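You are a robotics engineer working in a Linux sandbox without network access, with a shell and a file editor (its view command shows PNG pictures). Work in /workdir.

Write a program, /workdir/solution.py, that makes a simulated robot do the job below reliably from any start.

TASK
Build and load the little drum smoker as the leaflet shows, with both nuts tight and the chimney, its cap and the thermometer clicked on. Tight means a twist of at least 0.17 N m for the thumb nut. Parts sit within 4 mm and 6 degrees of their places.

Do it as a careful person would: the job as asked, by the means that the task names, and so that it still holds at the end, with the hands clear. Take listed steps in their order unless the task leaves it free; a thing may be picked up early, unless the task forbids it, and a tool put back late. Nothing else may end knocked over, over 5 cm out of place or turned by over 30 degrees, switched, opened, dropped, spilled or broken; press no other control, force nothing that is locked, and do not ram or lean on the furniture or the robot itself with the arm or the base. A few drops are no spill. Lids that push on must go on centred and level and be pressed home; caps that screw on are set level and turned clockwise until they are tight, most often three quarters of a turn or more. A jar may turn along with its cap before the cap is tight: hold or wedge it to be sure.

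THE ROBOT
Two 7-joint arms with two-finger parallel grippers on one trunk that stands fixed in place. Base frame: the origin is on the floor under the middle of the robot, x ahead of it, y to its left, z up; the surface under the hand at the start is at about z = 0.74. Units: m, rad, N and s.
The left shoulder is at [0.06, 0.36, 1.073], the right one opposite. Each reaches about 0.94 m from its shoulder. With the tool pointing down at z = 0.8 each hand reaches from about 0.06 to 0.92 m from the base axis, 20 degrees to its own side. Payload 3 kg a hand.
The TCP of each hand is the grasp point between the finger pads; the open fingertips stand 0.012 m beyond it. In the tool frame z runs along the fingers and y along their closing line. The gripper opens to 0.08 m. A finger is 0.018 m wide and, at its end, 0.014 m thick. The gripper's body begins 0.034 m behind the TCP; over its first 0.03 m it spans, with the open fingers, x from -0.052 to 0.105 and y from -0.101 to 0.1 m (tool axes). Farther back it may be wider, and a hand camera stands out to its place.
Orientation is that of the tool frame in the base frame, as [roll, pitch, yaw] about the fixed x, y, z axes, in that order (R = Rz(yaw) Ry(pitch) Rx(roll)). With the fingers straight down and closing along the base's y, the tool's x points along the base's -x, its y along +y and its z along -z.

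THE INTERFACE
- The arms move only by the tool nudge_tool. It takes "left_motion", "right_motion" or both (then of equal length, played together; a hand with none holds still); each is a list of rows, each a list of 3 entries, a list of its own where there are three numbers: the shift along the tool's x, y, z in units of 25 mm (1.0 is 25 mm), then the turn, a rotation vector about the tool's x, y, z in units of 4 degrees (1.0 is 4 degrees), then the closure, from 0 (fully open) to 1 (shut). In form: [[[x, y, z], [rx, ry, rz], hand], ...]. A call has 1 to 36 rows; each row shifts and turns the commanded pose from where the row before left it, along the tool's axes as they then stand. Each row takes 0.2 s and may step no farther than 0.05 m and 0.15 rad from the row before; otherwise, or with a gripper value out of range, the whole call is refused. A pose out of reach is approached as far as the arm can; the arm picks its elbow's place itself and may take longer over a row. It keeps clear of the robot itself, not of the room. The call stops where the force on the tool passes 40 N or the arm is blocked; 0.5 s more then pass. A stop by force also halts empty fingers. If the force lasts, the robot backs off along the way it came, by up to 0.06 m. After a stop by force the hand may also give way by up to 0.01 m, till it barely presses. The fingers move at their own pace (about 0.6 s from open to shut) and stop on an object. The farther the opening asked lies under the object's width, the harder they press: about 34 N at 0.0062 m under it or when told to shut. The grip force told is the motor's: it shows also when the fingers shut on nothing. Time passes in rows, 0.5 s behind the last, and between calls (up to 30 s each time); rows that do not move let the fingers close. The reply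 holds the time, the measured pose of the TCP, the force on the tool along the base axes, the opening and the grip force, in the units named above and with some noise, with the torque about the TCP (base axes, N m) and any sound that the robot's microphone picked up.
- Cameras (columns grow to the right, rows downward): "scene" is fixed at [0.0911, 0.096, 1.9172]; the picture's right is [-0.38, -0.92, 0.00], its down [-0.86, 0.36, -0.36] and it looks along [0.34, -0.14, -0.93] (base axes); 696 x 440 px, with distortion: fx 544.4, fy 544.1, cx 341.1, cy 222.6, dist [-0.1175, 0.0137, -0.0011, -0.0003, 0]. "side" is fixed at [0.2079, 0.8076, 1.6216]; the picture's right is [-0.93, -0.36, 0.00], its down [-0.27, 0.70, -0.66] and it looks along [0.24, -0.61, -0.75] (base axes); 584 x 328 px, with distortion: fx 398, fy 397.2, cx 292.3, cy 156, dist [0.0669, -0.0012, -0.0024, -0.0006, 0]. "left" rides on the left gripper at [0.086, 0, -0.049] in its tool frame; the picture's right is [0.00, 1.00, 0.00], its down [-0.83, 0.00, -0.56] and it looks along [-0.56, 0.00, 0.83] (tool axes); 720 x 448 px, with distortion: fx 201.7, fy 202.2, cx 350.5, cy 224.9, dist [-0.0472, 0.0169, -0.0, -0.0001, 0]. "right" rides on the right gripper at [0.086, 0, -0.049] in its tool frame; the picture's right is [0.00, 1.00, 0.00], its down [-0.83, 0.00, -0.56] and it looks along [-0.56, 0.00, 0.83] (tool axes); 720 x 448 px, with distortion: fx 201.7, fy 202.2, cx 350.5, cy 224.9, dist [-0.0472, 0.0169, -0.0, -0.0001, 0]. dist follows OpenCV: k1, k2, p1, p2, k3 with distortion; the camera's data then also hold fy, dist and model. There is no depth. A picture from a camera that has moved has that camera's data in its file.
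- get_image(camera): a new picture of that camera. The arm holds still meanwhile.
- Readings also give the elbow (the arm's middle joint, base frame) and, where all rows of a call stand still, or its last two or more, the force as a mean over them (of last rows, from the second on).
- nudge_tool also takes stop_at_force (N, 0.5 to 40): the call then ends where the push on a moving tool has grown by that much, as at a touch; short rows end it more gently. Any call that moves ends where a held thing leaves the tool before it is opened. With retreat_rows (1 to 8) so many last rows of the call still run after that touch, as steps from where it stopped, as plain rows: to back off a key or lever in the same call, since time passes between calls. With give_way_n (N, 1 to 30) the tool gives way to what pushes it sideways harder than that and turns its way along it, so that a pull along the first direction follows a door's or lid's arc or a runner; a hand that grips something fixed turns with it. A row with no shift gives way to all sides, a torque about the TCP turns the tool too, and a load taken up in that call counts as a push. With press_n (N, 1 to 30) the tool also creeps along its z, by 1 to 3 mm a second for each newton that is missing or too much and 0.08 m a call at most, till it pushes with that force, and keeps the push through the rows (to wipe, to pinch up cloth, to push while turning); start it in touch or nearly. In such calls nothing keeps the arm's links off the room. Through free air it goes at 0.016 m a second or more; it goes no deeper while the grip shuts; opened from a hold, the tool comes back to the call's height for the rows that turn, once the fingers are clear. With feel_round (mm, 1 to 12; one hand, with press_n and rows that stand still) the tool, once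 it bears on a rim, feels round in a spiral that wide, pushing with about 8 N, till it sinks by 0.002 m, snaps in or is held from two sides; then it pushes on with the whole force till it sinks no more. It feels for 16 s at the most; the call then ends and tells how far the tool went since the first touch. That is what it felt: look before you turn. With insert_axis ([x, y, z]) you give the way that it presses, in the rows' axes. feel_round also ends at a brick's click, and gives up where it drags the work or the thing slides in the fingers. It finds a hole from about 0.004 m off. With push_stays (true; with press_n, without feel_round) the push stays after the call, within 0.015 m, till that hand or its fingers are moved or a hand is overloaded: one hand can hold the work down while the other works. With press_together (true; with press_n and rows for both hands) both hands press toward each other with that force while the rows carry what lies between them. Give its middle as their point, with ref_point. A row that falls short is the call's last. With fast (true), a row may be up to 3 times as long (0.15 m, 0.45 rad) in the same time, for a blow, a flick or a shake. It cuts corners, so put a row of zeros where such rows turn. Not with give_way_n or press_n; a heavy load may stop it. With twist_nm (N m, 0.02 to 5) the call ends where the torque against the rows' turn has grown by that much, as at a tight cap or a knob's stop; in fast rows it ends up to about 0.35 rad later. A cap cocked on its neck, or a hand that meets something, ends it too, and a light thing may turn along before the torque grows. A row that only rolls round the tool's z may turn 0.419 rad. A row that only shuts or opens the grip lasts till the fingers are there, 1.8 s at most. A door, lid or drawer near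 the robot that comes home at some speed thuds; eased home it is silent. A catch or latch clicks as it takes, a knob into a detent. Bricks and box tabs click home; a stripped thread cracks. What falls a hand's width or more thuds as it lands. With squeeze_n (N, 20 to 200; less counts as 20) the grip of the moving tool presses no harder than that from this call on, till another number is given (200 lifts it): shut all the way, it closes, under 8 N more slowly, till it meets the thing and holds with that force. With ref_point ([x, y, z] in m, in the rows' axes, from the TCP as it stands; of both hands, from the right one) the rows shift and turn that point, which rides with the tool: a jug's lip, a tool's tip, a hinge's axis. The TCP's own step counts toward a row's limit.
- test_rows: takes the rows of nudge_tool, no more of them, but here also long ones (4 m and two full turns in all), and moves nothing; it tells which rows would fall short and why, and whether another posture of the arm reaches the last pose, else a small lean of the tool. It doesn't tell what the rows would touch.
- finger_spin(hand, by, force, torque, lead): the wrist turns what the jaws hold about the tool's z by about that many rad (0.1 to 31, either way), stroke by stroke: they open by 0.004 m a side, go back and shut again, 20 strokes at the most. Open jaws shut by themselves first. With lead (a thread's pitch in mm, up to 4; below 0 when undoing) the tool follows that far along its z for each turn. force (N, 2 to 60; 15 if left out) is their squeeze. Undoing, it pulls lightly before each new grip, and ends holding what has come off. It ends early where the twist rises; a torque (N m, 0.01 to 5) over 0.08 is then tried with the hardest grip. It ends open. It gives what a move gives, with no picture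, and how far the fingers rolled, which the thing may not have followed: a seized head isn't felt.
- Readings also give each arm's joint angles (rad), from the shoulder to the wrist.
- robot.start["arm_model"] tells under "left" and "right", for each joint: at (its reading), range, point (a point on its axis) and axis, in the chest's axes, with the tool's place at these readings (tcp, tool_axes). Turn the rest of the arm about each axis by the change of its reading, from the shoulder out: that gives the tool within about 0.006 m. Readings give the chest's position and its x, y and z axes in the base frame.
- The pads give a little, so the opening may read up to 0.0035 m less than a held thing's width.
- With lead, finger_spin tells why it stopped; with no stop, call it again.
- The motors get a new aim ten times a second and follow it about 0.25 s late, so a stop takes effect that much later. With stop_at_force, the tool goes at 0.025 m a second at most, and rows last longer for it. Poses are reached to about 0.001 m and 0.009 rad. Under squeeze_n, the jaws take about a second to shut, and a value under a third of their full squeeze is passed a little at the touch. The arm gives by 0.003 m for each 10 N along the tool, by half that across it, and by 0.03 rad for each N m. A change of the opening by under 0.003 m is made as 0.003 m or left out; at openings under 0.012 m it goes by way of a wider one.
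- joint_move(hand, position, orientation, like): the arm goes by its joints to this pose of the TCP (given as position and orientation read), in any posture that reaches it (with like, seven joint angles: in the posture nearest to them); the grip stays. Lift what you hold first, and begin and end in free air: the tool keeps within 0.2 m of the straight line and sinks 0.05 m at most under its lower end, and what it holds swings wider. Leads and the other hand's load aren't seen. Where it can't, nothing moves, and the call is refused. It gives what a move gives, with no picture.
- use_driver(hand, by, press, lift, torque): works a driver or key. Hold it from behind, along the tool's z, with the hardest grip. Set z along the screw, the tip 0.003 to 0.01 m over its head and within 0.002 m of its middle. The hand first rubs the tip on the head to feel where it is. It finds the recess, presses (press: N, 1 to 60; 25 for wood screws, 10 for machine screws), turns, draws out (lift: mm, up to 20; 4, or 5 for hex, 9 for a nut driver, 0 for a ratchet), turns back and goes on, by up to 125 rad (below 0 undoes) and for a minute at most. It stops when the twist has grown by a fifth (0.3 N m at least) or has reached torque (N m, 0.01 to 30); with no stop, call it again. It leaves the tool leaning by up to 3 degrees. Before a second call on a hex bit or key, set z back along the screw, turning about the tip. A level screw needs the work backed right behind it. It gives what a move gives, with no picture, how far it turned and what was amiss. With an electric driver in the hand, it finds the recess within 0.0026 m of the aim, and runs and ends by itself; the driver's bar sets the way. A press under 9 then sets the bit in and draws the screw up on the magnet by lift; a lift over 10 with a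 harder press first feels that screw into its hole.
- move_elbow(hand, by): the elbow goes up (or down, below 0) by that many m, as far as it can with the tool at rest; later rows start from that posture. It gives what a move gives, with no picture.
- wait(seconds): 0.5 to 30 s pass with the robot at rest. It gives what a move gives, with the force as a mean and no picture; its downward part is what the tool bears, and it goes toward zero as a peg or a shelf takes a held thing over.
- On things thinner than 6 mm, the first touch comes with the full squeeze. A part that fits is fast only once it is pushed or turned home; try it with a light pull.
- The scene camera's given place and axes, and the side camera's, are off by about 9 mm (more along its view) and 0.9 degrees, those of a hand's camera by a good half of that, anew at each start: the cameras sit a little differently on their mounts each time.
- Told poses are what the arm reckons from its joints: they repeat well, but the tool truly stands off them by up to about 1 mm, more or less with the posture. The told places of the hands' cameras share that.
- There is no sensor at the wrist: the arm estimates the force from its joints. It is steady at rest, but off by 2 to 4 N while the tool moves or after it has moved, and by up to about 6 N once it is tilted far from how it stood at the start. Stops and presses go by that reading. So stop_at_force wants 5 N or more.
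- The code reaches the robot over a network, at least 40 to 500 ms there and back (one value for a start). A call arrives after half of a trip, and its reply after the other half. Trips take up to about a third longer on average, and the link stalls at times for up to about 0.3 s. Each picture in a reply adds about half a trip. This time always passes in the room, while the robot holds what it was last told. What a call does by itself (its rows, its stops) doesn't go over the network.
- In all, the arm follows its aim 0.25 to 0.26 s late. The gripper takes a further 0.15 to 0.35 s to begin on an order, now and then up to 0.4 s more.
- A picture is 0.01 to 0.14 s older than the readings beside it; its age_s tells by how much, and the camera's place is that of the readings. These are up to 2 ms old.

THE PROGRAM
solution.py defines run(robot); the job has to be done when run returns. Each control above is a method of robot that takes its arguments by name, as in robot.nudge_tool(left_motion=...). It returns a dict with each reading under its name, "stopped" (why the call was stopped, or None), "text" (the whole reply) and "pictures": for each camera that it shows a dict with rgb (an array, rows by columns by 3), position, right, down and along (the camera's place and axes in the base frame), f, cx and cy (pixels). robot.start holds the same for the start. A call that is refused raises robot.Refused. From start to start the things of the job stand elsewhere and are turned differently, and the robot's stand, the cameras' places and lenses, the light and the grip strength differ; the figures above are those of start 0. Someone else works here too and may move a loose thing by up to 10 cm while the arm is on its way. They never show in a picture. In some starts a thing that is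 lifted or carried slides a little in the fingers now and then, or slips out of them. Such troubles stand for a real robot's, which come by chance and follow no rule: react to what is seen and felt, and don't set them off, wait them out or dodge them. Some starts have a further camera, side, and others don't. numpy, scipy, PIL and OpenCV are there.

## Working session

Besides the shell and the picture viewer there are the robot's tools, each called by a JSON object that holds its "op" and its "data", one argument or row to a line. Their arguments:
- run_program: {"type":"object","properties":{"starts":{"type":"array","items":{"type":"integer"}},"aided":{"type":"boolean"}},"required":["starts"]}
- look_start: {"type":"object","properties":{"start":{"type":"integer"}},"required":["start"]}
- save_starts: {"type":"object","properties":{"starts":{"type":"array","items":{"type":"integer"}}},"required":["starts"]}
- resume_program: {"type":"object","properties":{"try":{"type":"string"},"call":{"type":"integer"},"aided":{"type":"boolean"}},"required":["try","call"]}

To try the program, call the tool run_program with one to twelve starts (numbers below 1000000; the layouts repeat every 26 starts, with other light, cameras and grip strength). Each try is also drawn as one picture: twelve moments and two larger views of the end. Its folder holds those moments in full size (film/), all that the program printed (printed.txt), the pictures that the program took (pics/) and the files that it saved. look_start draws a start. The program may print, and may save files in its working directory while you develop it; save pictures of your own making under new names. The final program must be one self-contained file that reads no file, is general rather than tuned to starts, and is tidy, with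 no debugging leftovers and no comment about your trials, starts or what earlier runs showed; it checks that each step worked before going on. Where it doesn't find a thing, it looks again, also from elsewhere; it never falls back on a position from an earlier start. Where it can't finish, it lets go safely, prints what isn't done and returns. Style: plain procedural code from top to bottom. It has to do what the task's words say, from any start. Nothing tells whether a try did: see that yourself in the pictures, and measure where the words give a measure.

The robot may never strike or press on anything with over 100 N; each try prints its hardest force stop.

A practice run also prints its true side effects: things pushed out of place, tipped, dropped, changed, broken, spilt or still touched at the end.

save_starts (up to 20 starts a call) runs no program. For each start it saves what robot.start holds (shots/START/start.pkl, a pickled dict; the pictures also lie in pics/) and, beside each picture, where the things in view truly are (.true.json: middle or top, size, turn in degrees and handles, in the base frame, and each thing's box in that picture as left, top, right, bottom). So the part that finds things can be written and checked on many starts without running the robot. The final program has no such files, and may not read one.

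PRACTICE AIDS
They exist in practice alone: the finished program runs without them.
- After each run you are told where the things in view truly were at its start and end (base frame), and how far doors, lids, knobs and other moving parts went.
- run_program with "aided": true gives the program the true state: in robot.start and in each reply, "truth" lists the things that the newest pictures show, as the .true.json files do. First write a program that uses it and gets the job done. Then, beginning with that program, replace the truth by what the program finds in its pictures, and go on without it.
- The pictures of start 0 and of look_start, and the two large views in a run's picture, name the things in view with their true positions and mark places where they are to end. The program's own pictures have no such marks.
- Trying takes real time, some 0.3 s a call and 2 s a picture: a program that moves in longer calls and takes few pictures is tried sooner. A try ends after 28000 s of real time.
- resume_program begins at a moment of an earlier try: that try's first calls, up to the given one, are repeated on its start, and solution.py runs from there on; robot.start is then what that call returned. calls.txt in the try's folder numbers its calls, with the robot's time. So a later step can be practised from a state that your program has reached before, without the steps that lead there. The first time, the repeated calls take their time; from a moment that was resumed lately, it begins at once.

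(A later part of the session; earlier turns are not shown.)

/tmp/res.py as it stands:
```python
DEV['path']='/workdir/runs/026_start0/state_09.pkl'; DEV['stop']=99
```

```bash
cd /workdir; ls; ls src dev; wc -l src/*; cat dev/build.sh dev/only.sh dev/res.sh dev/lg.sh
```

```text
__pycache__
dev
pics
runs
shots
solution.py
src
start0
v
dev:
ba.py
build.sh
cal.pkl
common.py
dbg.py
dim.py
fake.py
geo.py
lg.sh
lib0.py
m0.pkl
m1.pkl
mont.py
o1.txt
o2.txt
only.sh
res.sh
shape.py
src_old
t0.py
t1.py
t10.py
t11.py
t12.py
t13.py
t14.py
t15.py
t16.py
t17.py
t18.py
t2.py
t20.py
t21.py
t22.py
t23.py
t24.py
t25.py
t26.py
t27.py
t3.py
t4.py
t5.py
t6.py
t7.py
t8.py
t9.py
u1.py
u2.py
u3.py
u4.py
u5.py
u6.py
u7.py
u8.py
v1.py
v2.py
v3.py
w.pkl
w0.pkl
w11.pkl
world0.pkl
world11.pkl
world12.pkl
world13.pkl
world17.pkl
world2.pkl
world21.pkl
world24.pkl
world3.pkl
world5.pkl
world7.pkl
world9.pkl
x1.py
x2.py
x3.py
x4.py
x5.py
x6.py
x7.py

src:
a_geom.py
b_parts.py
c_motion.py
d_see.py
e_calib.py
f_find.py
g_plan.py
h_handle.py
i_survey.py
j_steps.py
  196 src/a_geom.py
   76 src/b_parts.py
  123 src/c_motion.py
  201 src/d_see.py
   47 src/e_calib.py
  162 src/f_find.py
  254 src/g_plan.py
  147 src/h_handle.py
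  100 src/i_survey.py
  214 src/j_steps.py
 1520 total
#!/bin/bash
# build.sh [extra files...]: src/*.py + extras -> solution.py
cd /workdir; cat src/*.py "$@" > solution.py; python -m py_compile solution.py && wc -l solution.py
#!/bin/bash
# only.sh "python expr of steps": debug build that does only these steps
echo "DEV['only']=$1" > /tmp/only.py; /workdir/dev/build.sh dev/dbg.py /tmp/only.py $2
#!/bin/bash
# res.sh RUN K [STOP] [extra]: build for resuming from a saved state
f=$(ls -d /workdir/runs/$1*)/state_$(printf %02d $2).pkl
echo "DEV['path']='$f'; DEV['stop']=${3:-99}" > /tmp/res.py; /workdir/dev/build.sh dev/dbg.py /tmp/res.py $4
python -c "import pickle;print('call',pickle.load(open('$f','rb'))[1])"
#!/bin/bash
# lg.sh [run]: compact log of the last (or given) run
d=${1:-$(ls -d /workdir/runs/*/ | tail -1)}; [ -d "$d" ] || d=$(ls -d /workdir/runs/$1*/ | tail -1)
sed -E 's/stopped in row ([0-9]+) \((left|right) hand\): the force on the tool changed.*got/TOUCH\1/; s/ +/ /g; s/\[ /[/g; s/ \]/]/g; s/.insert_axis.: \[[^]]*\]//; s/truth-est/T/; s/stop_at_force/saf/' $d/log.txt
```

```bash
cd /workdir; cat src/a_geom.py src/b_parts.py src/c_motion.py
```

```text
"""Builds and loads the little drum smoker. Lengths are in mm, angles in degrees, poses are 4 x 4 matrices."""
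import itertools
from functools import lru_cache

import cv2
import numpy as np
from scipy import ndimage
from scipy.spatial import KDTree
from scipy.spatial.transform import Rotation

X, Y, Z = np.eye(3)


# ---------------------------------------------------------------- poses

def pose(place=(0, 0, 0), turn=(0, 0, 0)):
    """The pose with this place and this rotation vector."""
    T = np.eye(4)
    T[:3, :3] = Rotation.from_rotvec(np.array(turn, float), degrees=True).as_matrix()
    T[:3, 3] = place
    return T


def shift(x=0.0, y=0.0, z=0.0):
    return pose((x, y, z))


def spin(angle, axis=Z):
    return pose(turn=angle * axis)


def inv(T):
    return np.linalg.inv(T)


def apply(T, points):
    return np.asarray(points, float) @ T[:3, :3].T + T[:3, 3]


def unit(v):
    return v / np.maximum(np.linalg.norm(v, axis=-1, keepdims=True), 1e-9)


def rotvec(T):
    return Rotation.from_matrix(T[:3, :3]).as_rotvec(degrees=True)


def nudged(T, step):
    """T shifted by step[:3] and turned about its own origin by step[3:], both in the outer axes."""
    out = pose(turn=step[3:]) @ T
    out[:3, 3] = T[:3, 3] + step[:3]
    return out


def apart(A, B):
    """The step that nudges pose A onto pose B."""
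    return np.r_[B[:3, 3] - A[:3, 3], rotvec(B @ inv(A))]


def heading(v):
    return np.degrees(np.arctan2(v[1], v[0]))


def angle(a, b):
    return np.degrees(np.arccos(np.clip(unit(a) @ unit(b), -1, 1)))


def wrap(a, period=360):
    return (a + period / 2) % period - period / 2


# ---------------------------------------------------------------- solids

def lathe(profile, x=0.0, y=0.0):
    """A solid of revolution about an upright axis; the profile lists (radius, height)."""
    return dict(profile=np.array(profile, float), at=np.array([x, y, 0.0]))


def post(radius, low, high, x=0.0, y=0.0):
    return lathe([(0, low), (radius, low), (radius, high), (0, high)], x, y)


def tube(inner, outer, low, high, x=0.0, y=0.0):
    return lathe([(inner, low), (outer, low), (outer, high), (inner, high), (inner, low)], x, y)


def box(xs, ys, zs):
    return dict(low=np.min([xs, ys, zs], 1).astype(float), high=np.max([xs, ys, zs], 1).astype(float))


def first_hit(solids, origins, rays, skip=0.8):
    """How far each ray runs, beyond skip, before it meets a solid, and which solid that is."""
    origins = np.broadcast_to(origins, rays.shape)
    rays = np.where(np.abs(rays) < 1e-9, 1e-9, rays)
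    runs = []
    for solid in solids:
        if 'low' in solid:
            a, b = (solid['low'] - origins) / rays, (solid['high'] - origins) / rays
            near, far = np.minimum(a, b).max(1), np.maximum(a, b).min(1)
            runs.append(np.where((far > near + 1e-3) & (far > skip), np.maximum(near, skip), np.inf))
            continue
        (r0, z0), (r1, z1) = solid['profile'][:-1].T, solid['profile'][1:].T
        (px, py, pz), (dx, dy, dz) = (origins - solid['at']).T[..., None], rays.T[..., None]
        flat = z0 == z1
        slope = (r1 - r0) / np.where(flat, 1, z1 - z0)
        radius = r0 + slope * (pz - z0)
        a = dx * dx + dy * dy - (slope * dz) ** 2 + 1e-12
        b = px * dx + py * dy - radius * slope * dz
        root = b * b - a * (px * px + py * py - radius ** 2)
        t = (-b + np.sqrt(np.abs(root)) * np.array([-1, 1])[:, None, None]) / a
        t = np.where(flat, (z0 - pz) / dz, t)
        r, z = np.hypot(px + t * dx, py + t * dy), pz + t * dz
        met = np.where(flat, (r - r0) * (r - r1) < 0, (root > 0) & ((z - z0) * (z - z1) < 0)) & (t > skip)
        runs.append(np.where(met, t, np.inf).min((0, 2)))
    return np.min(runs, 0), np.argmin(runs, 0)


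def edges(solids, eye, step):
    """Points on the edges of the solids as seen from eye, their tangents, and which lie on an outline."""
    points, tangents, outline = [], [], []

    def line(a, b, is_outline):
        n = max(1, int(np.linalg.norm(b - a) / step))
        points.append(a + np.outer((np.arange(n) + 0.5) / n, b - a))
        tangents.append(np.tile(unit(b - a), (n, 1)))
        outline.append(np.full(n, is_outline))

    for solid in solids:
        if 'low' in solid:
            ends = solid['low'], solid['high']
            facing = eye < ends[0], eye > ends[1]
            for k, i, j in (0, 1, 2), (1, 2, 0), (2, 0, 1):
                for m, n in (0, 0), (0, 1), (1, 0), (1, 1):
                    if facing[m][i] or facing[n][j]:
                        a, b = ends[0].copy(), ends[1].copy()
                        a[i] = b[i] = ends[m][i]
                        a[j] = b[j] = ends[n][j]
                        line(a, b, facing[m][i] != facing[n][j])
            continue
        profile, seen_from = solid['profile'], eye - solid['at']
        far, side = np.hypot(*seen_from[:2]) + 1e-9, np.arctan2(seen_from[1], seen_from[0])
        dr, dz = np.diff(profile, axis=0).T
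        limit = dz * profile[:-1, 0] + dr * (seen_from[2] - profile[:-1, 1])
        for i, (r, z) in enumerate(profile[:-1]):
            if r > 0:
                n = max(10, int(2 * np.pi * r / step))
                phi = np.arange(n) * 2 * np.pi / n
                here, before = (dz[k] * far * np.cos(phi - side) > limit[k] for k in (i, i - 1))
                sharp = angle(np.r_[dr[i], dz[i]], np.r_[dr[i - 1], dz[i - 1]]) > 55
                shown = here | before if sharp else here != before
                phi, n = phi[shown], shown.sum()
                points.append(solid['at'] + np.c_[r * np.cos(phi), r * np.sin(phi), np.full(n, z)])
                tangents.append(np.c_[-np.sin(phi), np.cos(phi), np.zeros(n)])
                outline.append((here != before)[shown])
            if dz[i] > step / 2 and abs(limit[i]) < dz[i] * far:
                for phi in side + np.array([-1, 1]) * np.arccos(limit[i] / (dz[i] * far)):
                    out = np.array([np.cos(phi), np.sin(phi), 0])
                    line(*(solid['at'] + out * r + Z * z for r, z in profile[i:i + 2]), True)
    return np.vstack(points), np.vstack(tangents), np.concatenate(outline)


def skin(solid, step):
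    """Points all over the surface of a solid, at most step apart."""
    def spread(a, b):
        return np.linspace(a, b, int(np.linalg.norm(b - a) / step) + 2)

    if 'low' in solid:
        points = np.stack(np.meshgrid(*map(spread, solid['low'], solid['high'])), -1).reshape(-1, 3)
        return points[((points == solid['low']) | (points == solid['high'])).any(1)]
    rings = np.vstack([spread(a, b) for a, b in zip(solid['profile'], solid['profile'][1:])])
    turns = [spread(0, 2 * np.pi * r)[1:] / max(r, 1e-9) for r, _ in rings]
    return solid['at'] + np.vstack([np.c_[r * np.cos(phi), r * np.sin(phi), np.full(len(phi), z)]
                                    for (r, z), phi in zip(rings, turns)])


def distance(solids, points):
    """How near the nearest point comes to the solids."""
    least = np.inf
    for solid in solids:
        if 'low' in solid:
            beyond = np.maximum(solid['low'] - points, points - solid['high'])
            each = np.linalg.norm(np.maximum(beyond, 0), axis=1) + np.minimum(beyond.max(1), 0)
        else:
            x, y, z = (points - solid['at']).T
            side, out = np.diff(solid['profile'], axis=0), np.c_[np.hypot(x, y), z][:, None] - solid['profile'][:-1]
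            along = np.clip((out * side).sum(2) / (side * side).sum(1), 0, 1)
            each = np.linalg.norm(out - along[..., None] * side, axis=2)
        least = min(least, each.min(initial=np.inf))
    return least


def model(solids, step=4.0):
    """The solids with points on their surface and a ball around them."""
    cloud = np.vstack([skin(solid, step) for solid in solids])
    middle = (cloud.min(0) + cloud.max(0)) / 2
    return dict(solids=solids, cloud=cloud, middle=middle, radius=np.linalg.norm(cloud - middle, axis=1).max())


# ---------------------------------------------------------------- the kit
# Most parts have their origin in the middle of their foot. On the smoker, x runs toward the right ear.

def both(make):
    return [make(-1), make(1)]


def ears(start, low):
    return both(lambda s: box((s * start, s * 132), (-15, 15), (low, low + 3)))


def saddle(s, y):
    xs = s * 54, s * 66
    return [box(xs, (y - 7.4, y + 7.4), (94.5, 97))] + both(lambda t: box(xs, (y + t * 7.4, y + t * 9.7), (94.5, 106)))


PEGS = (42, 0), (0, 42), (-42, 0), (0, -42)
MAT_THICKNESS = 12
SHAPES = {
    'base': [lathe([(0, 24), (71.5, 24), (71.5, 67), (80, 67), (80, 70), (69, 70), (69, 28), (0, 28)])]
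    + ears(79, 67) + both(lambda s: post(2.8, 70, 87.5, s * 116)),
    'basket': [lathe([(0, 0), (66, 0), (66, 20), (64, 20), (64, 3), (18, 3), (18, 11), (15.5, 11), (15.5, 3), (0, 3)])]
    + [lathe([(0, 3), (3.7, 3), (3.7, 14), (1.2, 21), (0, 21)], *at) for at in PEGS],
    'briquette': [lathe([(6.6, 0), (14.7, 0), (16.3, 1.6), (16.3, 33), (13.9, 34.6), (6.6, 34.6), (6.6, 0)])],
    'chunk': [lathe([(0, 0), (12.7, 0), (13.9, 1.2), (13.9, 37.2), (12, 38.4), (0, 38.4)])],
    'drum': [tube(72.5, 75, 0, 120)] + ears(74, 0) + both(lambda s: post(4, 2.9, 3.05, s * 116))
    + [solid for s in (-1, 1) for y in (-24, 24) for solid in saddle(s, y)],
    'nut': [lathe([(0, 0), (7.6, 0), (7.6, 8.5), (11.3, 8.5), (12.4, 9.6), (12.4, 21.2), (10, 22.7), (0, 22.7)])],
    'rod': [post(5, -65, 65)],
    'hanger': [lathe([(0, -84), (5.2, -82.7), (9, -79), (10.4, -73.7), (10.4, -22), (9, -17), (5.2, -13), (0, -11.7)]),
               box((-6.2, 6.2), (-6.8, 6.8), (2, 17.6)), box((-5.9, 5.9), (-33.5, 33.5), (0, 2))]
    + both(lambda s: box((-5.9, 5.9), (s * 31, s * 33.5), (-4.5, 0))),
    'lid': [lathe([(0, 0), (79.5, 0), (79.5, 10), (75, 12), (75, 30), (68, 38), (6, 38), (6, 49), (13, 49), (13, 66),
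                   (0, 66)]), tube(3, 8, 38, 58, -46), post(12, 38, 48, 45)],
    'thermometer': [lathe([(0, 0), (0.6, 0), (2.4, 3.8), (2.4, 19), (5.1, 19), (5.1, 26), (16.6, 26), (17.8, 27.2),
                           (17.8, 37.2), (16, 38.4), (0, 38.4)])],
    'chimney': [lathe([(13.5, 0), (14.6, 0), (14.6, 46.9), (12.9, 48), (11.8, 48), (11.8, 1.1), (13.5, 0)])],
    'cap': [lathe([(0, 0), (18.1, 0), (18.1, 13.3), (16, 14.7), (13.5, 17), (10, 18.4), (5, 19.5), (0, 20)])],
    'rack': both(lambda s: box((s * 19.7, s * 28.2), (-94.5, 94.5), (88, 97.5)))
    + both(lambda s: box((-28.2, 28.2), (s * 85, s * 94.5), (0, 88))),
    'rests': both(lambda s: box((s * 46, s * 54), (-10, 10), (0, 16))),
    'block': [box((-14, 14), (-14, 14), (0, 23.5))],
    'mat': [box((-448.5, 448.5), (-176.5, 176.5), (-MAT_THICKNESS, 0))],
    'leaflet': [box((-204, 204), (0, 1), (0, 292))],
}
MODELS = {kind: model(solids, 12 if kind in ('mat', 'leaflet') else 4) for kind, solids in SHAPES.items()}
# Colours are log(red / green), log(blue / green) and log brightness, each less that of the mat.
STEEL, BLACK, WOOD, RED = (0.12, 0.17, 0.25), (0.15, 0.15, -1.05), (0.37, -0.25, 0.05), (0.9, -0.05, -1.0)
COLOURS = dict(basket=STEEL, rod=STEEL, chimney=STEEL, thermometer=STEEL, briquette=BLACK, lid=BLACK,
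               drum=RED, hanger=RED, chunk=(0.36, -0.15, -0.85), nut=(0.35, -1.0, -0.5), cap=(0.7, -0.47, -0.2))
PALM = [box((-19, 19), (-101, 101), (-34.4, -100)), box((-28, 36), (-98, 98), (-42, -100)),
        box((-52, 0), (-19, 19), (-42.7, -100))]
WRIST = model([box((86, 100), (-14, 14), (-46.5, -100)), box((72, 105), (-14, 14), (-53, -100)),
               box((36, 110), (-14, 14), (-61, -100)), box((-48, 48), (-48, 48), (-100, -300))], 25)


@lru_cache(None)
def jaws(width):
    """The gripper, opened to this width, in the tool's axes."""
    steps = (9.5, 14, (12.3, -4)), (12, 20, (-4, -14)), (14, 26, (-14, -24)), (15, 32, (-24, -35))
    return model(PALM + [box((-half, half), (s * width / 2, s * (width / 2 + out)), zs)
                         for half, out, zs in steps for s in (-1, 1)], 15)


def thing(kind, T):
    return dict(MODELS[kind], kind=kind, pose=T)


def centre(part):
    return apply(part['pose'], part['middle'])


def lean(T):
    return angle(T[:3, 2], Z)


# ---------------------------------------------------------------- moving

HANDS = 'left', 'right'
SHOULDER = dict(left=np.array([60, 360, 1073]), right=np.array([60, -360, 1073]))
MID_YAW = dict(left=-45, right=45)
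DOWN = spin(180, Y)
CAMERA = pose((86.15, 0, -48.65), -34.2 * Y) @ spin(90)

now = {}
bias = dict(left=np.zeros(6), right=np.zeros(6))
opening = dict(left=80, right=80)
sounds = []


class Trouble(Exception):
    """A step did not go as planned."""


def call(control, **arguments):
    try:
        now['reading'] = reply = getattr(now['robot'], control)(**arguments)
    except now['robot'].Refused as refusal:
        raise Trouble(f'the robot refused: {refusal}')
    if reply.get('heard'):
        sounds.append(str(reply['heard']))
    return reply


def told_tool(hand):
    T = shift(*np.multiply(now['reading'][hand + '_position'], 1000))
    T[:3, :3] = Rotation.from_euler('xyz', now['reading'][hand + '_orientation']).as_matrix()
    return T


def tool(hand):
    return nudged(told_tool(hand), bias[hand])


def gap(hand):
    return 1000 * now['reading'][hand + '_finger_gap']


def pointing(place, yaw=0.0, pitch=0.0):
    """The tool pointing down. At yaw 0 its camera is on the robot's side; pitch lowers the camera."""
    return pose(place, yaw * Z) @ spin(-pitch, Y) @ DOWN


def raised(T, height):
    return shift(z=height) @ T


def wrist_yaw(hand, T):
    """The yaw of the tool, counted within the range that the last joint has at this place."""
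    _, _, z, w = Rotation.from_matrix((T @ DOWN)[:3, :3]).as_quat()
    middle = heading(T[:3, 3] - SHOULDER[hand]) + MID_YAW[hand]
    return middle + wrap(2 * heading((w, z)) - middle)


def way(hand, start, goals, step, turn):
    """The poses on straight lines through the goals, at most step and turn apart."""
    poses = []
    for goal in goals:
        yaw = wrist_yaw(hand, goal) - wrist_yaw(hand, start)
        yaw = wrap(yaw) if abs(wrap(yaw)) < 25 else yaw
        lean = rotvec(spin(-yaw) @ goal @ inv(start))
        move = goal[:3, 3] - start[:3, 3]
        n = int(max(np.linalg.norm(move) / step, np.hypot(yaw, np.linalg.norm(lean)) / turn) + 1)
        for part in np.arange(1, n + 1) / n:
            T = spin(part * yaw) @ pose(turn=part * lean) @ start
            T[:3, 3] = start[:3, 3] + part * move
            poses.append(T)
        start = goal
    return poses


def rows(hand, poses, start=None):
    steps = [inv(a) @ b for a, b in zip([tool(hand) if start is None else start] + poses, poses)]
    return [[(T[:3, 3] / 25).tolist(), (rotvec(T) / 4).tolist(), 1 - opening[hand] / 80] for T in steps]


def play(hand, poses, **options):
    """Runs the tool through the poses and tells whether something stopped it."""
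    motion = rows(hand, poses)
    for first in range(0, len(motion), 36):
        if call('nudge_tool', **{hand + '_motion': motion[first:first + 36]}, **options)['stopped']:
            return True
    return False


def miss(hand, goal):
    step = apart(tool(hand), goal)
    return np.linalg.norm(step[:3]) + np.linalg.norm(step[3:])


def move(hand, *goals, step=45, turn=8, within=6.0, **options):
    if play(hand, way(hand, tool(hand), goals, step, turn), **options):
        raise Trouble(f'the {hand} hand was stopped on its way')
    for _ in range(2):
        if within < miss(hand, goals[-1]) < 25:
            play(hand, way(hand, tool(hand), goals[-1:], 10, 3))
    if miss(hand, goals[-1]) > max(within, 6):
        raise Trouble(f'the {hand} hand fell short')


def feel(hand, *goals, step=3, force=6):
    """Goes slowly through the goals and tells whether it touched something."""
    return play(hand, way(hand, tool(hand), goals, step, 2), stop_at_force=force)


def press(hand, force, **options):
    """Pushes straight down with this force."""
    play(hand, [tool(hand)] * 5, press_n=force, insert_axis=(-tool(hand)[2, :3]).tolist(), **options)


def reaches(hand, *goals):
    poses = way(hand, tool(hand), goals, 250, 45)
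    try:
        reply = now['robot'].test_rows(**{hand + '_motion': rows(hand, poses)})
    except now['robot'].Refused:
        return False
    return not any('fall short' in name for name in reply)
```

```bash
cd /workdir; cat src/g_plan.py src/h_handle.py
```

```text
# ---------------------------------------------------------------- planning grips and ways

def round_grips(height, pitches=(0, 12, -12)):
    return [pointing((0, 0, height + abs(pitch) / 8), 0, pitch) for pitch in pitches]


def slanted_grips(height, pitches=(40, 45), aside=4.5):
    """Grips that can take a lying part and set it upright."""
    return [pointing((-aside * np.sign(pitch), 0, height), 0, pitch) for pitch in pitches]


def side_grips(height, aside=4.5):
    """Grips that can move a lying part."""
    return slanted_grips(height, (65, 90, 115, -65, -90, -115), aside)


def from_below(grips, length):
    """The same grips from the part's other end."""
    return [shift(z=length) @ OVER @ grip for grip in grips]


def turns(period):
    return [spin(yaw) for yaw in range(0, 360, period)]


def wide(width, *lists, cost=0):
    return [dict(width=width, tool=T, cost=cost) for T in itertools.chain(*lists)]


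LYING, OVER = spin(90, Y), spin(180, X)
END_OVER_END = shift(z=48) @ OVER
# Per kind: the grips, each with the width between the jaws, the tool's pose on the part, and a cost if it is shallow.
GRIPS = dict(
    basket=wide(36, [spin(45) @ T for T in round_grips(17, (0, 8, -8))]),
    briquette=wide(32, round_grips(27), slanted_grips(30), side_grips(17)) + wide(32, round_grips(33, (0, 8, -8)), cost=4),
    chunk=wide(28, round_grips(29), slanted_grips(32), side_grips(19)) + wide(28, round_grips(36, (0, 8, -8)), cost=4),
    drum=wide(2.5, [spin(at) @ pointing((0, 73.75, 106), yaw, pitch)
                    for at in (0, -25, 25) for yaw in (0, 180) for pitch in (0, 8, -8)]),
    nut=wide(24.5, slanted_grips(21.5, (15, 20), 4), slanted_grips(18, (40,)), round_grips(21, (0,)), side_grips(15),
             from_below(slanted_grips(14, (30,), 3), 22.7)),
    rod=wide(10, [shift(z=along) @ inv(LYING) @ T for along in (0, -20, 20, -30, 30)
                  for T in round_grips(5) + round_grips(9, (0,))]),
    hanger=wide(14, round_grips(15), slanted_grips(17, (43,), 9)),
    lid=wide(26, [turn @ T for turn in turns(30) for T in round_grips(57)]),
    thermometer=wide(35, round_grips(33, (0, 12, -12, 25)), slanted_grips(33, (35, 45), 2), side_grips(32, 0),
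                     from_below(slanted_grips(33, (30,), 3), 41))
    + wide(12.4, [shift(-21, 0, 32.2) @ spin(100, Y) @ spin(roll) for roll in (90, -90)], cost=4),
    chimney=wide(29, round_grips(37), slanted_grips(36), side_grips(24), from_below(slanted_grips(36), 48)),
    cap=wide(36.4, round_grips(14), round_grips(15.5, (0,)), slanted_grips(11, (40,)),
             from_below(slanted_grips(8, (30,), 2), 12)))
# Per kind: the turns that leave the part as it is.
ALIKE = dict(dict.fromkeys(GRIPS, turns(15)), basket=turns(90), drum=turns(180), hanger=turns(180), lid=turns(360),
             briquette=turns(15) + from_below(turns(15), 34.6), chunk=turns(15) + from_below(turns(15), 38.4),
             rod=[flip @ spin(roll) for flip in (np.eye(4), OVER) for roll in (0, -8, 8, -15, 15)])
MARGIN = 6
PARK = {hand: pointing((400, 1.45 * SHOULDER[hand][1], 1100)) for hand in HANDS}
loads = {}


@lru_cache(None)
def outline_box(kind):
    cloud = MODELS[kind]['cloud']
    return model([box(*zip(cloud.min(0), cloud.max(0)))], 30)


def clearance(T, width, others, load=None):
    """How near the hand at T, with its load, comes to the ground and to the others; 25 stands for far."""
    least = 25
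    bodies = [(jaws(round(width)), T), (WRIST, T)] + ([(outline_box(load['kind']), T @ load['pose'])] if load else [])
    for body, at in bodies:
        points = apply(at, body['cloud'])
        least = min(least, (points[:, 2] - ground(points, 8)).min())
        low, high, back = body['cloud'].min(0) - 25, body['cloud'].max(0) + 25, inv(at)
        for other in others:
            middle = apply(back, centre(other))
            if np.linalg.norm(middle - np.clip(middle, low, high)) < other['radius']:
                points = apply(back @ other['pose'], other['cloud'])
                least = min(least, distance(body['solids'], points[((points > low) & (points < high)).all(1)]))
    return least


def strain(hand, T):
    """How awkward a pose is for the arm: stretched, twisted, slanted or far over on the other arm's side."""
    slant, wrist = 180 - lean(T), T[:3, 3] - 207 * T[:3, 2]
    if slant > 56 or abs(wrist[1]) > 680:
        return np.inf
    arm = wrist - SHOULDER[hand]
    along = arm @ T[:3, 2]
    stretch = np.hypot(along, np.sqrt(arm @ arm - along ** 2) - 88)
    twist = abs(wrist_yaw(hand, T) - heading(T[:3, 3] - SHOULDER[hand]) - MID_YAW[hand])
    across = max(-np.sign(SHOULDER[hand][1]) * wrist[1], 0)
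    if stretch > 706 or twist > 140 or across > 205:
        return np.inf
    return (max(stretch - 620, 300 - stretch, 0) / 50) ** 2 + (twist / 110) ** 2 + slant / 12 + (across / 150) ** 2


def ranked(hand, poses, width, others):
    """The hand's two best among these tool poses, with their costs."""
    strains = [max(strain(hand, T), strain(hand, raised(T, 60))) for T in poses]
    found = []
    for k in np.argsort(strains):
        if strains[k] == np.inf or len(found) == 2 and strains[k] + 12 / 25 > found[1][0]:
            break
        room = min(clearance(raised(poses[k], height), width, others) for height in (0, 25))
        if room > 0.5:
            found = sorted(found + [(strains[k] + 12 / room, poses[k])], key=lambda item: item[0])[:2]
    return found


def stances(kind, T, margin, others, among=None):
    """For each hand and grip that can hold a part at the pose T, the best tool poses with their costs."""
    found = {}
    for hand, k in itertools.product(HANDS, range(len(GRIPS[kind]))) if among is None else among:
        grip = GRIPS[kind][k]
        found[hand, k] = ranked(hand, [T @ turn @ grip['tool'] for turn in ALIKE[kind]], grip['width'] + margin, others)
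    return {key: poses for key, poses in found.items() if poses}


def plans(kind, takes, leaves, shunned=()):
    """Ways to carry a part in one grip, the cheapest first: cost, hand, grip, tool poses to take and to leave it."""
    found = []
    for hand, k in [key for key in takes if key in leaves]:
        grip = GRIPS[kind][k]
        lever = np.linalg.norm(grip['tool'][:3, 3] - MODELS[kind]['middle']) / 20 + grip['cost']
        for (a, take), (b, leave) in itertools.product(takes[hand, k], leaves[hand, k]):
            again = sum(hand == same and np.linalg.norm(apart(take, T)) < 35 for same, T in shunned)
            swing = abs(wrist_yaw(hand, take) - wrist_yaw(hand, leave)) / 200
            if again < 3:
                found.append((a + b + lever + swing + 4 * again + 0.5 * parked(hand), hand, grip, take, leave))
    return sorted(found, key=lambda plan: plan[0])


def route(hand, start, goal, width, others, load=None):
    """The poses over start and over goal between which the hand passes just clear of everything."""
    for height in max(start[2, 3], goal[2, 3]) + np.arange(0, 330, 15):
        up, over = (raised(T, height - T[2, 3]) for T in (start, goal))
        if all(clearance(T, width, others, load) > 18 for T in way(hand, up, [over], 25, 10)[::-1]):
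            return up, over
    raise Trouble('there is no clear way')


def workable(part, candidates):
    """The first plan that the arm can follow, without its cost."""
    for _, hand, grip, take, leave in candidates[:12]:
        park(other_hand(hand))
        load, width = dict(part, pose=inv(grip['tool'])), grip['width'] + 2 * MARGIN
        if reaches(hand, *route(hand, tool(hand), raised(take, 60), width, world), take,
                   *route(hand, take, raised(leave, 60), width, obstacles(part), load), leave):
            return hand, grip, take, leave
    return None


def free_spots(part, others):
    """Places on the mat with room for the part; roomy ones in easy reach of both hands come first."""
    places = apply(fixed['mat']['pose'], grid(1, 0.0625) * (400, 150, 0))
    taken = KDTree(np.vstack([apply(other['pose'], other['cloud'])[:, :2] for other in others]))
    size = np.linalg.norm(part['cloud'][:, :2], axis=1).max()
    room = np.minimum(taken.query(places[:, :2])[0] - size, 70)
    far = np.max([np.linalg.norm(places - SHOULDER[hand], axis=1) for hand in HANDS], 0)
    usable = (room > 6) & (ground(places, -0.7 * size - 10) == mat_level())
    spots = []
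    for k in np.argsort(np.maximum(far, 720) - 3 * room):
        if usable[k] and all(np.linalg.norm(places[k] - spot) > 45 for spot in spots):
            spots.append(places[k])
    return spots


def stopover(part, goal, leaves, shunned):
    """A plan that moves the part to a place and a pose on the mat from which it is easier to bring to the goal."""
    kind, others = part['kind'], obstacles(part)
    takes = stances(kind, part['pose'], 2 * MARGIN, others)
    stands = kind not in ('rod', 'hanger')
    attitudes = [(0, heading(goal[:3, 0]))] * stands
    if LOOKS[kind][-1]:
        attitudes += [(0, heading(part['pose'][:3, 0]) + yaw) for yaw in (0, -60, 60)]
    elif lean(part['pose']) > 20 or not stands:
        attitudes += [(57 if kind == 'thermometer' else 90, yaw) for yaw in (180, 135, 225, 90, 270, 45, 315)]
    for spot in free_spots(part, others)[:8] if takes else ():
        found, upright = [], stances(kind, resting(kind, spot, 0, 0)['pose'], MARGIN, others) if stands else {}
        for tilt, yaw in attitudes:
            rest, onward = resting(kind, spot, tilt, yaw)['pose'], {**upright, **leaves} if tilt else leaves
            first = plans(kind, takes, stances(kind, rest, MARGIN, others, takes), shunned)
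            second = first and plans(kind, stances(kind, rest, 2 * MARGIN, others, onward), onward)
            if second:
                found += [(plan[0] + second[0][0] + tilt / 10, *plan[1:]) for plan in first[:3]]
        plan = workable(part, sorted(found, key=lambda plan: plan[0]))
        if plan:
            return plan
    return None


def choose(parts, goal, shunned):
    """One of the parts, the plan that carries it, and whether that leads right to the goal."""
    parts = sorted(parts, key=lambda part: np.linalg.norm(centre(part) - goal[:3, 3]))
    kind = parts[0]['kind']
    leaves = stances(kind, goal, MARGIN, obstacles(*parts))
    for part in parts:
        takes = stances(kind, part['pose'], 2 * MARGIN, obstacles(part), leaves)
        plan = workable(part, plans(kind, takes, leaves, shunned))
        if plan:
            return part, plan, True
    for part in parts:
        plan = stopover(part, goal, leaves, shunned)
        if plan:
            return part, plan, False
        part['doubtful'] = True
    raise Trouble(f'there is no way to take the {kind}')


def travel(hand, goal, within=6.0):
    """Goes up, across and down to the goal; quickly if the hand is empty."""
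    start, load = tool(hand), loads.get(hand)
    up, over = route(hand, start, goal, max(opening[hand], gap(hand)), world, load)
    if load:
        move(hand, raised(start, min(8, (up - start)[2, 3])), up, over, goal, within=within)
    else:
        move(hand, up, up, over, over, goal, goal, step=70, turn=16, within=within, fast=True)


def other_hand(hand):
    return HANDS[hand == 'left']


def parked(hand):
    return miss(hand, PARK[hand]) < 20


def park(hand):
    """Takes the hand out of the other's way, and untwists its arm if need be."""
    if not parked(hand):
        travel(hand, PARK[hand], 20)
        reading = now['reading']
        if abs(reading[hand + '_joint angles'][2]) > 1.2:
            call('joint_move', hand=hand, position=reading[hand + '_position'],
                 orientation=reading[hand + '_orientation'], like=now['robot'].start[hand + '_joint angles'])


def views_of(place, height=130, pitch=-12, yaws=None):
    """Pictures of a place from several sides, taken by the nearer hand."""
    hand = min(HANDS, key=lambda hand: np.linalg.norm(place - SHOULDER[hand]))
    park(other_hand(hand))
    opening[hand] = 80
    away, views = (place - SHOULDER[hand]) * (1, 1, 0), []
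    over = place + height * Z + unit(away) * (np.clip(np.linalg.norm(away), 300, 700) - np.linalg.norm(away))
    middle = heading(away) + MID_YAW[hand]
    for yaw in yaws or heading(away) + np.array([-60, 0, 60]):
        T = pointing(over, middle + np.clip(wrap(yaw - middle), -150, 150), pitch)
        while clearance(T, 80, world) < 20:
            T = raised(T, 10)
        travel(hand, T, np.inf)
        views.append(look(hand))
    return views


# ---------------------------------------------------------------- taking and setting down

def forget(part):
    world[:] = obstacles(part)


def carried(hand):
    return dict(loads[hand], pose=tool(hand) @ loads[hand]['pose'])


def holds(hand):
    width = loads[hand]['width']
    return max(width - 4.5, 0.8) < gap(hand) < width + 3


def take(hand, part, grip, T):
    """Grips the part with the tool at about T."""
    kind, expected = part['kind'], dict(part, pose=T @ inv(grip['tool']))
    opening[hand] = grip['width'] + 2 * MARGIN
    travel(hand, raised(T, 60))
    seen = track(expected, [look(hand)], obstacles(part), grid(6, 1.5), play_at_rest(expected, 0.4))
    part['doubtful'] = True
    if seen['support'] < (0.28 if part.get('looked at') else 0.4):
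        raise Trouble(f'the {kind} is not where it was')
    T = seen['pose'] @ grip['tool']
    if feel(hand, raised(T, 45), T, step=5, force=9) and feel(hand, T, force=8):
        raise Trouble(f'the fingers met something beside the {kind}')
    opening[hand] = 0
    play(hand, [tool(hand)])
    held = inv(tool(hand)) @ seen['pose']
    loads[hand] = dict(seen, pose=shift(y=-(held @ grip['tool'])[1, 3]) @ held, taken=T, width=grip['width'])
    forget(part)
    if not holds(hand):
        raise Trouble(f'the jaws missed the {kind}')


def measure_load(hand, gripped, view, margin):
    """Sees whether the load still sits in the fingers as it was gripped, or has slid or swung."""
    shifts = np.array([(x, 0, z) for x in np.arange(-9, 9.1, 1.5) for z in np.arange(-6, 16, 1.5)])
    swung = [dict(gripped, pose=spin(turn, Y) @ gripped['pose']) for turn in (-16, -8, 8, 16)]
    loads[hand] = track(gripped, [dict(view, tool=np.eye(4))], [], shifts, (2, 0.4, 2, 1.5, 4, 1.5), swung, margin)
    if not holds(hand) or loads[hand]['support'] < 0.2:
        raise Trouble(f'the {gripped["kind"]} has slipped')


def follow(host, views, hiding=()):
    """Measures the host anew, and moves all that is built along with it."""
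    others = obstacles(host) + list(hiding)
    seen = track(host, views, others, grid(8, 2), (2, 2, 0.4, 0.1, 0.1, 1), margin=0)
    if seen['support'] < 0.52:
        others, leeway = [other for other in others if not other.get('home')], (5, 5, 0.5, 0.1, 0.1, 2)
        far = fit(slide(host, views, others, grid(110, 3)), views, others, leeway)
        turned = [slide(dict(far, pose=far['pose'] @ spin(yaw)), views, others, grid(3, 1.5)) for yaw in range(-24, 25, 2)]
        far = fit(best(turned), views, others, leeway, (3, 2, 1.5))
        seen = far if far['support'] > seen['support'] + 0.03 else seen
    if seen['support'] < 0.3:
        raise Trouble(f'the {host["kind"]} does not show where it should')
    step = seen['pose'] @ inv(host['pose'])
    for part in world:
        if part.get('home'):
            part['pose'] = step @ part['pose']


def lower(hand, host, offset, way_in, within):
    """Brings the load down to within so far of its place on the host; returns the height that is left."""
    def over(step):
        return host['pose'] @ shift(*step) @ offset @ inv(loads[hand]['pose'])

    def height():
        return tool(hand)[2, 3] - over((0, 0, 0))[2, 3]

    gripped, step = loads[hand], 5 if way_in[0][2] > 40 else 3
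    for attempt, margin in enumerate((0.1, 0.04, 0.3)):
        if attempt:
            move(hand, raised(over(way_in[0]), 12), step=10)
        else:
            travel(hand, raised(over(way_in[0]), 12))
        view = look(hand)
        measure_load(hand, gripped, view, margin)
        follow(host, [view], [carried(hand)])
        if clearance(over((0, 0, 0)), gap(hand), world) < -1.5:
            continue
        move(hand, raised(over(way_in[0]), 4), step=6, within=2.5)
        feel(hand, *map(over, way_in), over((0, 0, -2.5)), step=step)
        if height() > within and len(way_in) == 1:
            press(hand, 8, feel_round=4)
            feel(hand, raised(tool(hand), -height() - 2.5), force=7)
        if not holds(hand):
            raise Trouble(f'the {gripped["kind"]} has slipped')
        if height() < within:
            return height()
    raise Trouble(f'the {gripped["kind"]} does not go in')


def clicked():
    return any('snap' in sound or 'click' in sound for sound in sounds)


def press_home(hand):
    for force in 15, 22, 30:
        if not clicked():
            press(hand, force)


def release(hand):
    """Opens the jaws and lifts the hand clear; returns the part that it held."""
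    part, T = carried(hand), tool(hand)
    del loads[hand]
    world.append(part)
    opening[hand] = min(max(gap(hand), part['width']) + MARGIN + 2, 80)
    play(hand, [raised(T, height) for height in (0, 8, 18, 30, 48, 65)])
    return part


def set_down(hand, T):
    """Carries the load to the tool pose T and leaves it there, on whatever bears it."""
    travel(hand, raised(T, 20))
    feel(hand, raised(T, -1.5), step=4)
    return release(hand)


def let_go():
    """Puts what a hand holds back where it came from or, failing that, straight down."""
    for hand in list(loads):
        if holds(hand):
            try:
                set_down(hand, loads[hand]['taken'])['doubtful'] = True
            except Trouble:
                if holds(hand):
                    feel(hand, raised(tool(hand), mat_level() - tool(hand)[2, 3]), step=4)
        if hand in loads:
            release(hand)['doubtful'] = True


def confirm(hand, part):
    """Checks in new pictures that the part sits at its pose."""
    for attempt in range(2):
        views = views_of(centre(part), 90) if attempt else [look(hand)]
        seen = track(part, views, obstacles(part), grid(6, 2, (0, 3, 6)), (2, 2, 2, 3, 3, 3))
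        off = apart(part['pose'], seen['pose'])
        if seen['support'] > 0.3 and np.linalg.norm(off[:3]) < 4.5 and np.linalg.norm(off[3:5]) < 6:
            part['pose'] = nudged(part['pose'], off * (1, 1, 0, 0, 0, 1))
            return
    part.update(pose=seen['pose'], doubtful=True)
    raise Trouble(f'the {part["kind"]} does not sit at its place')
```

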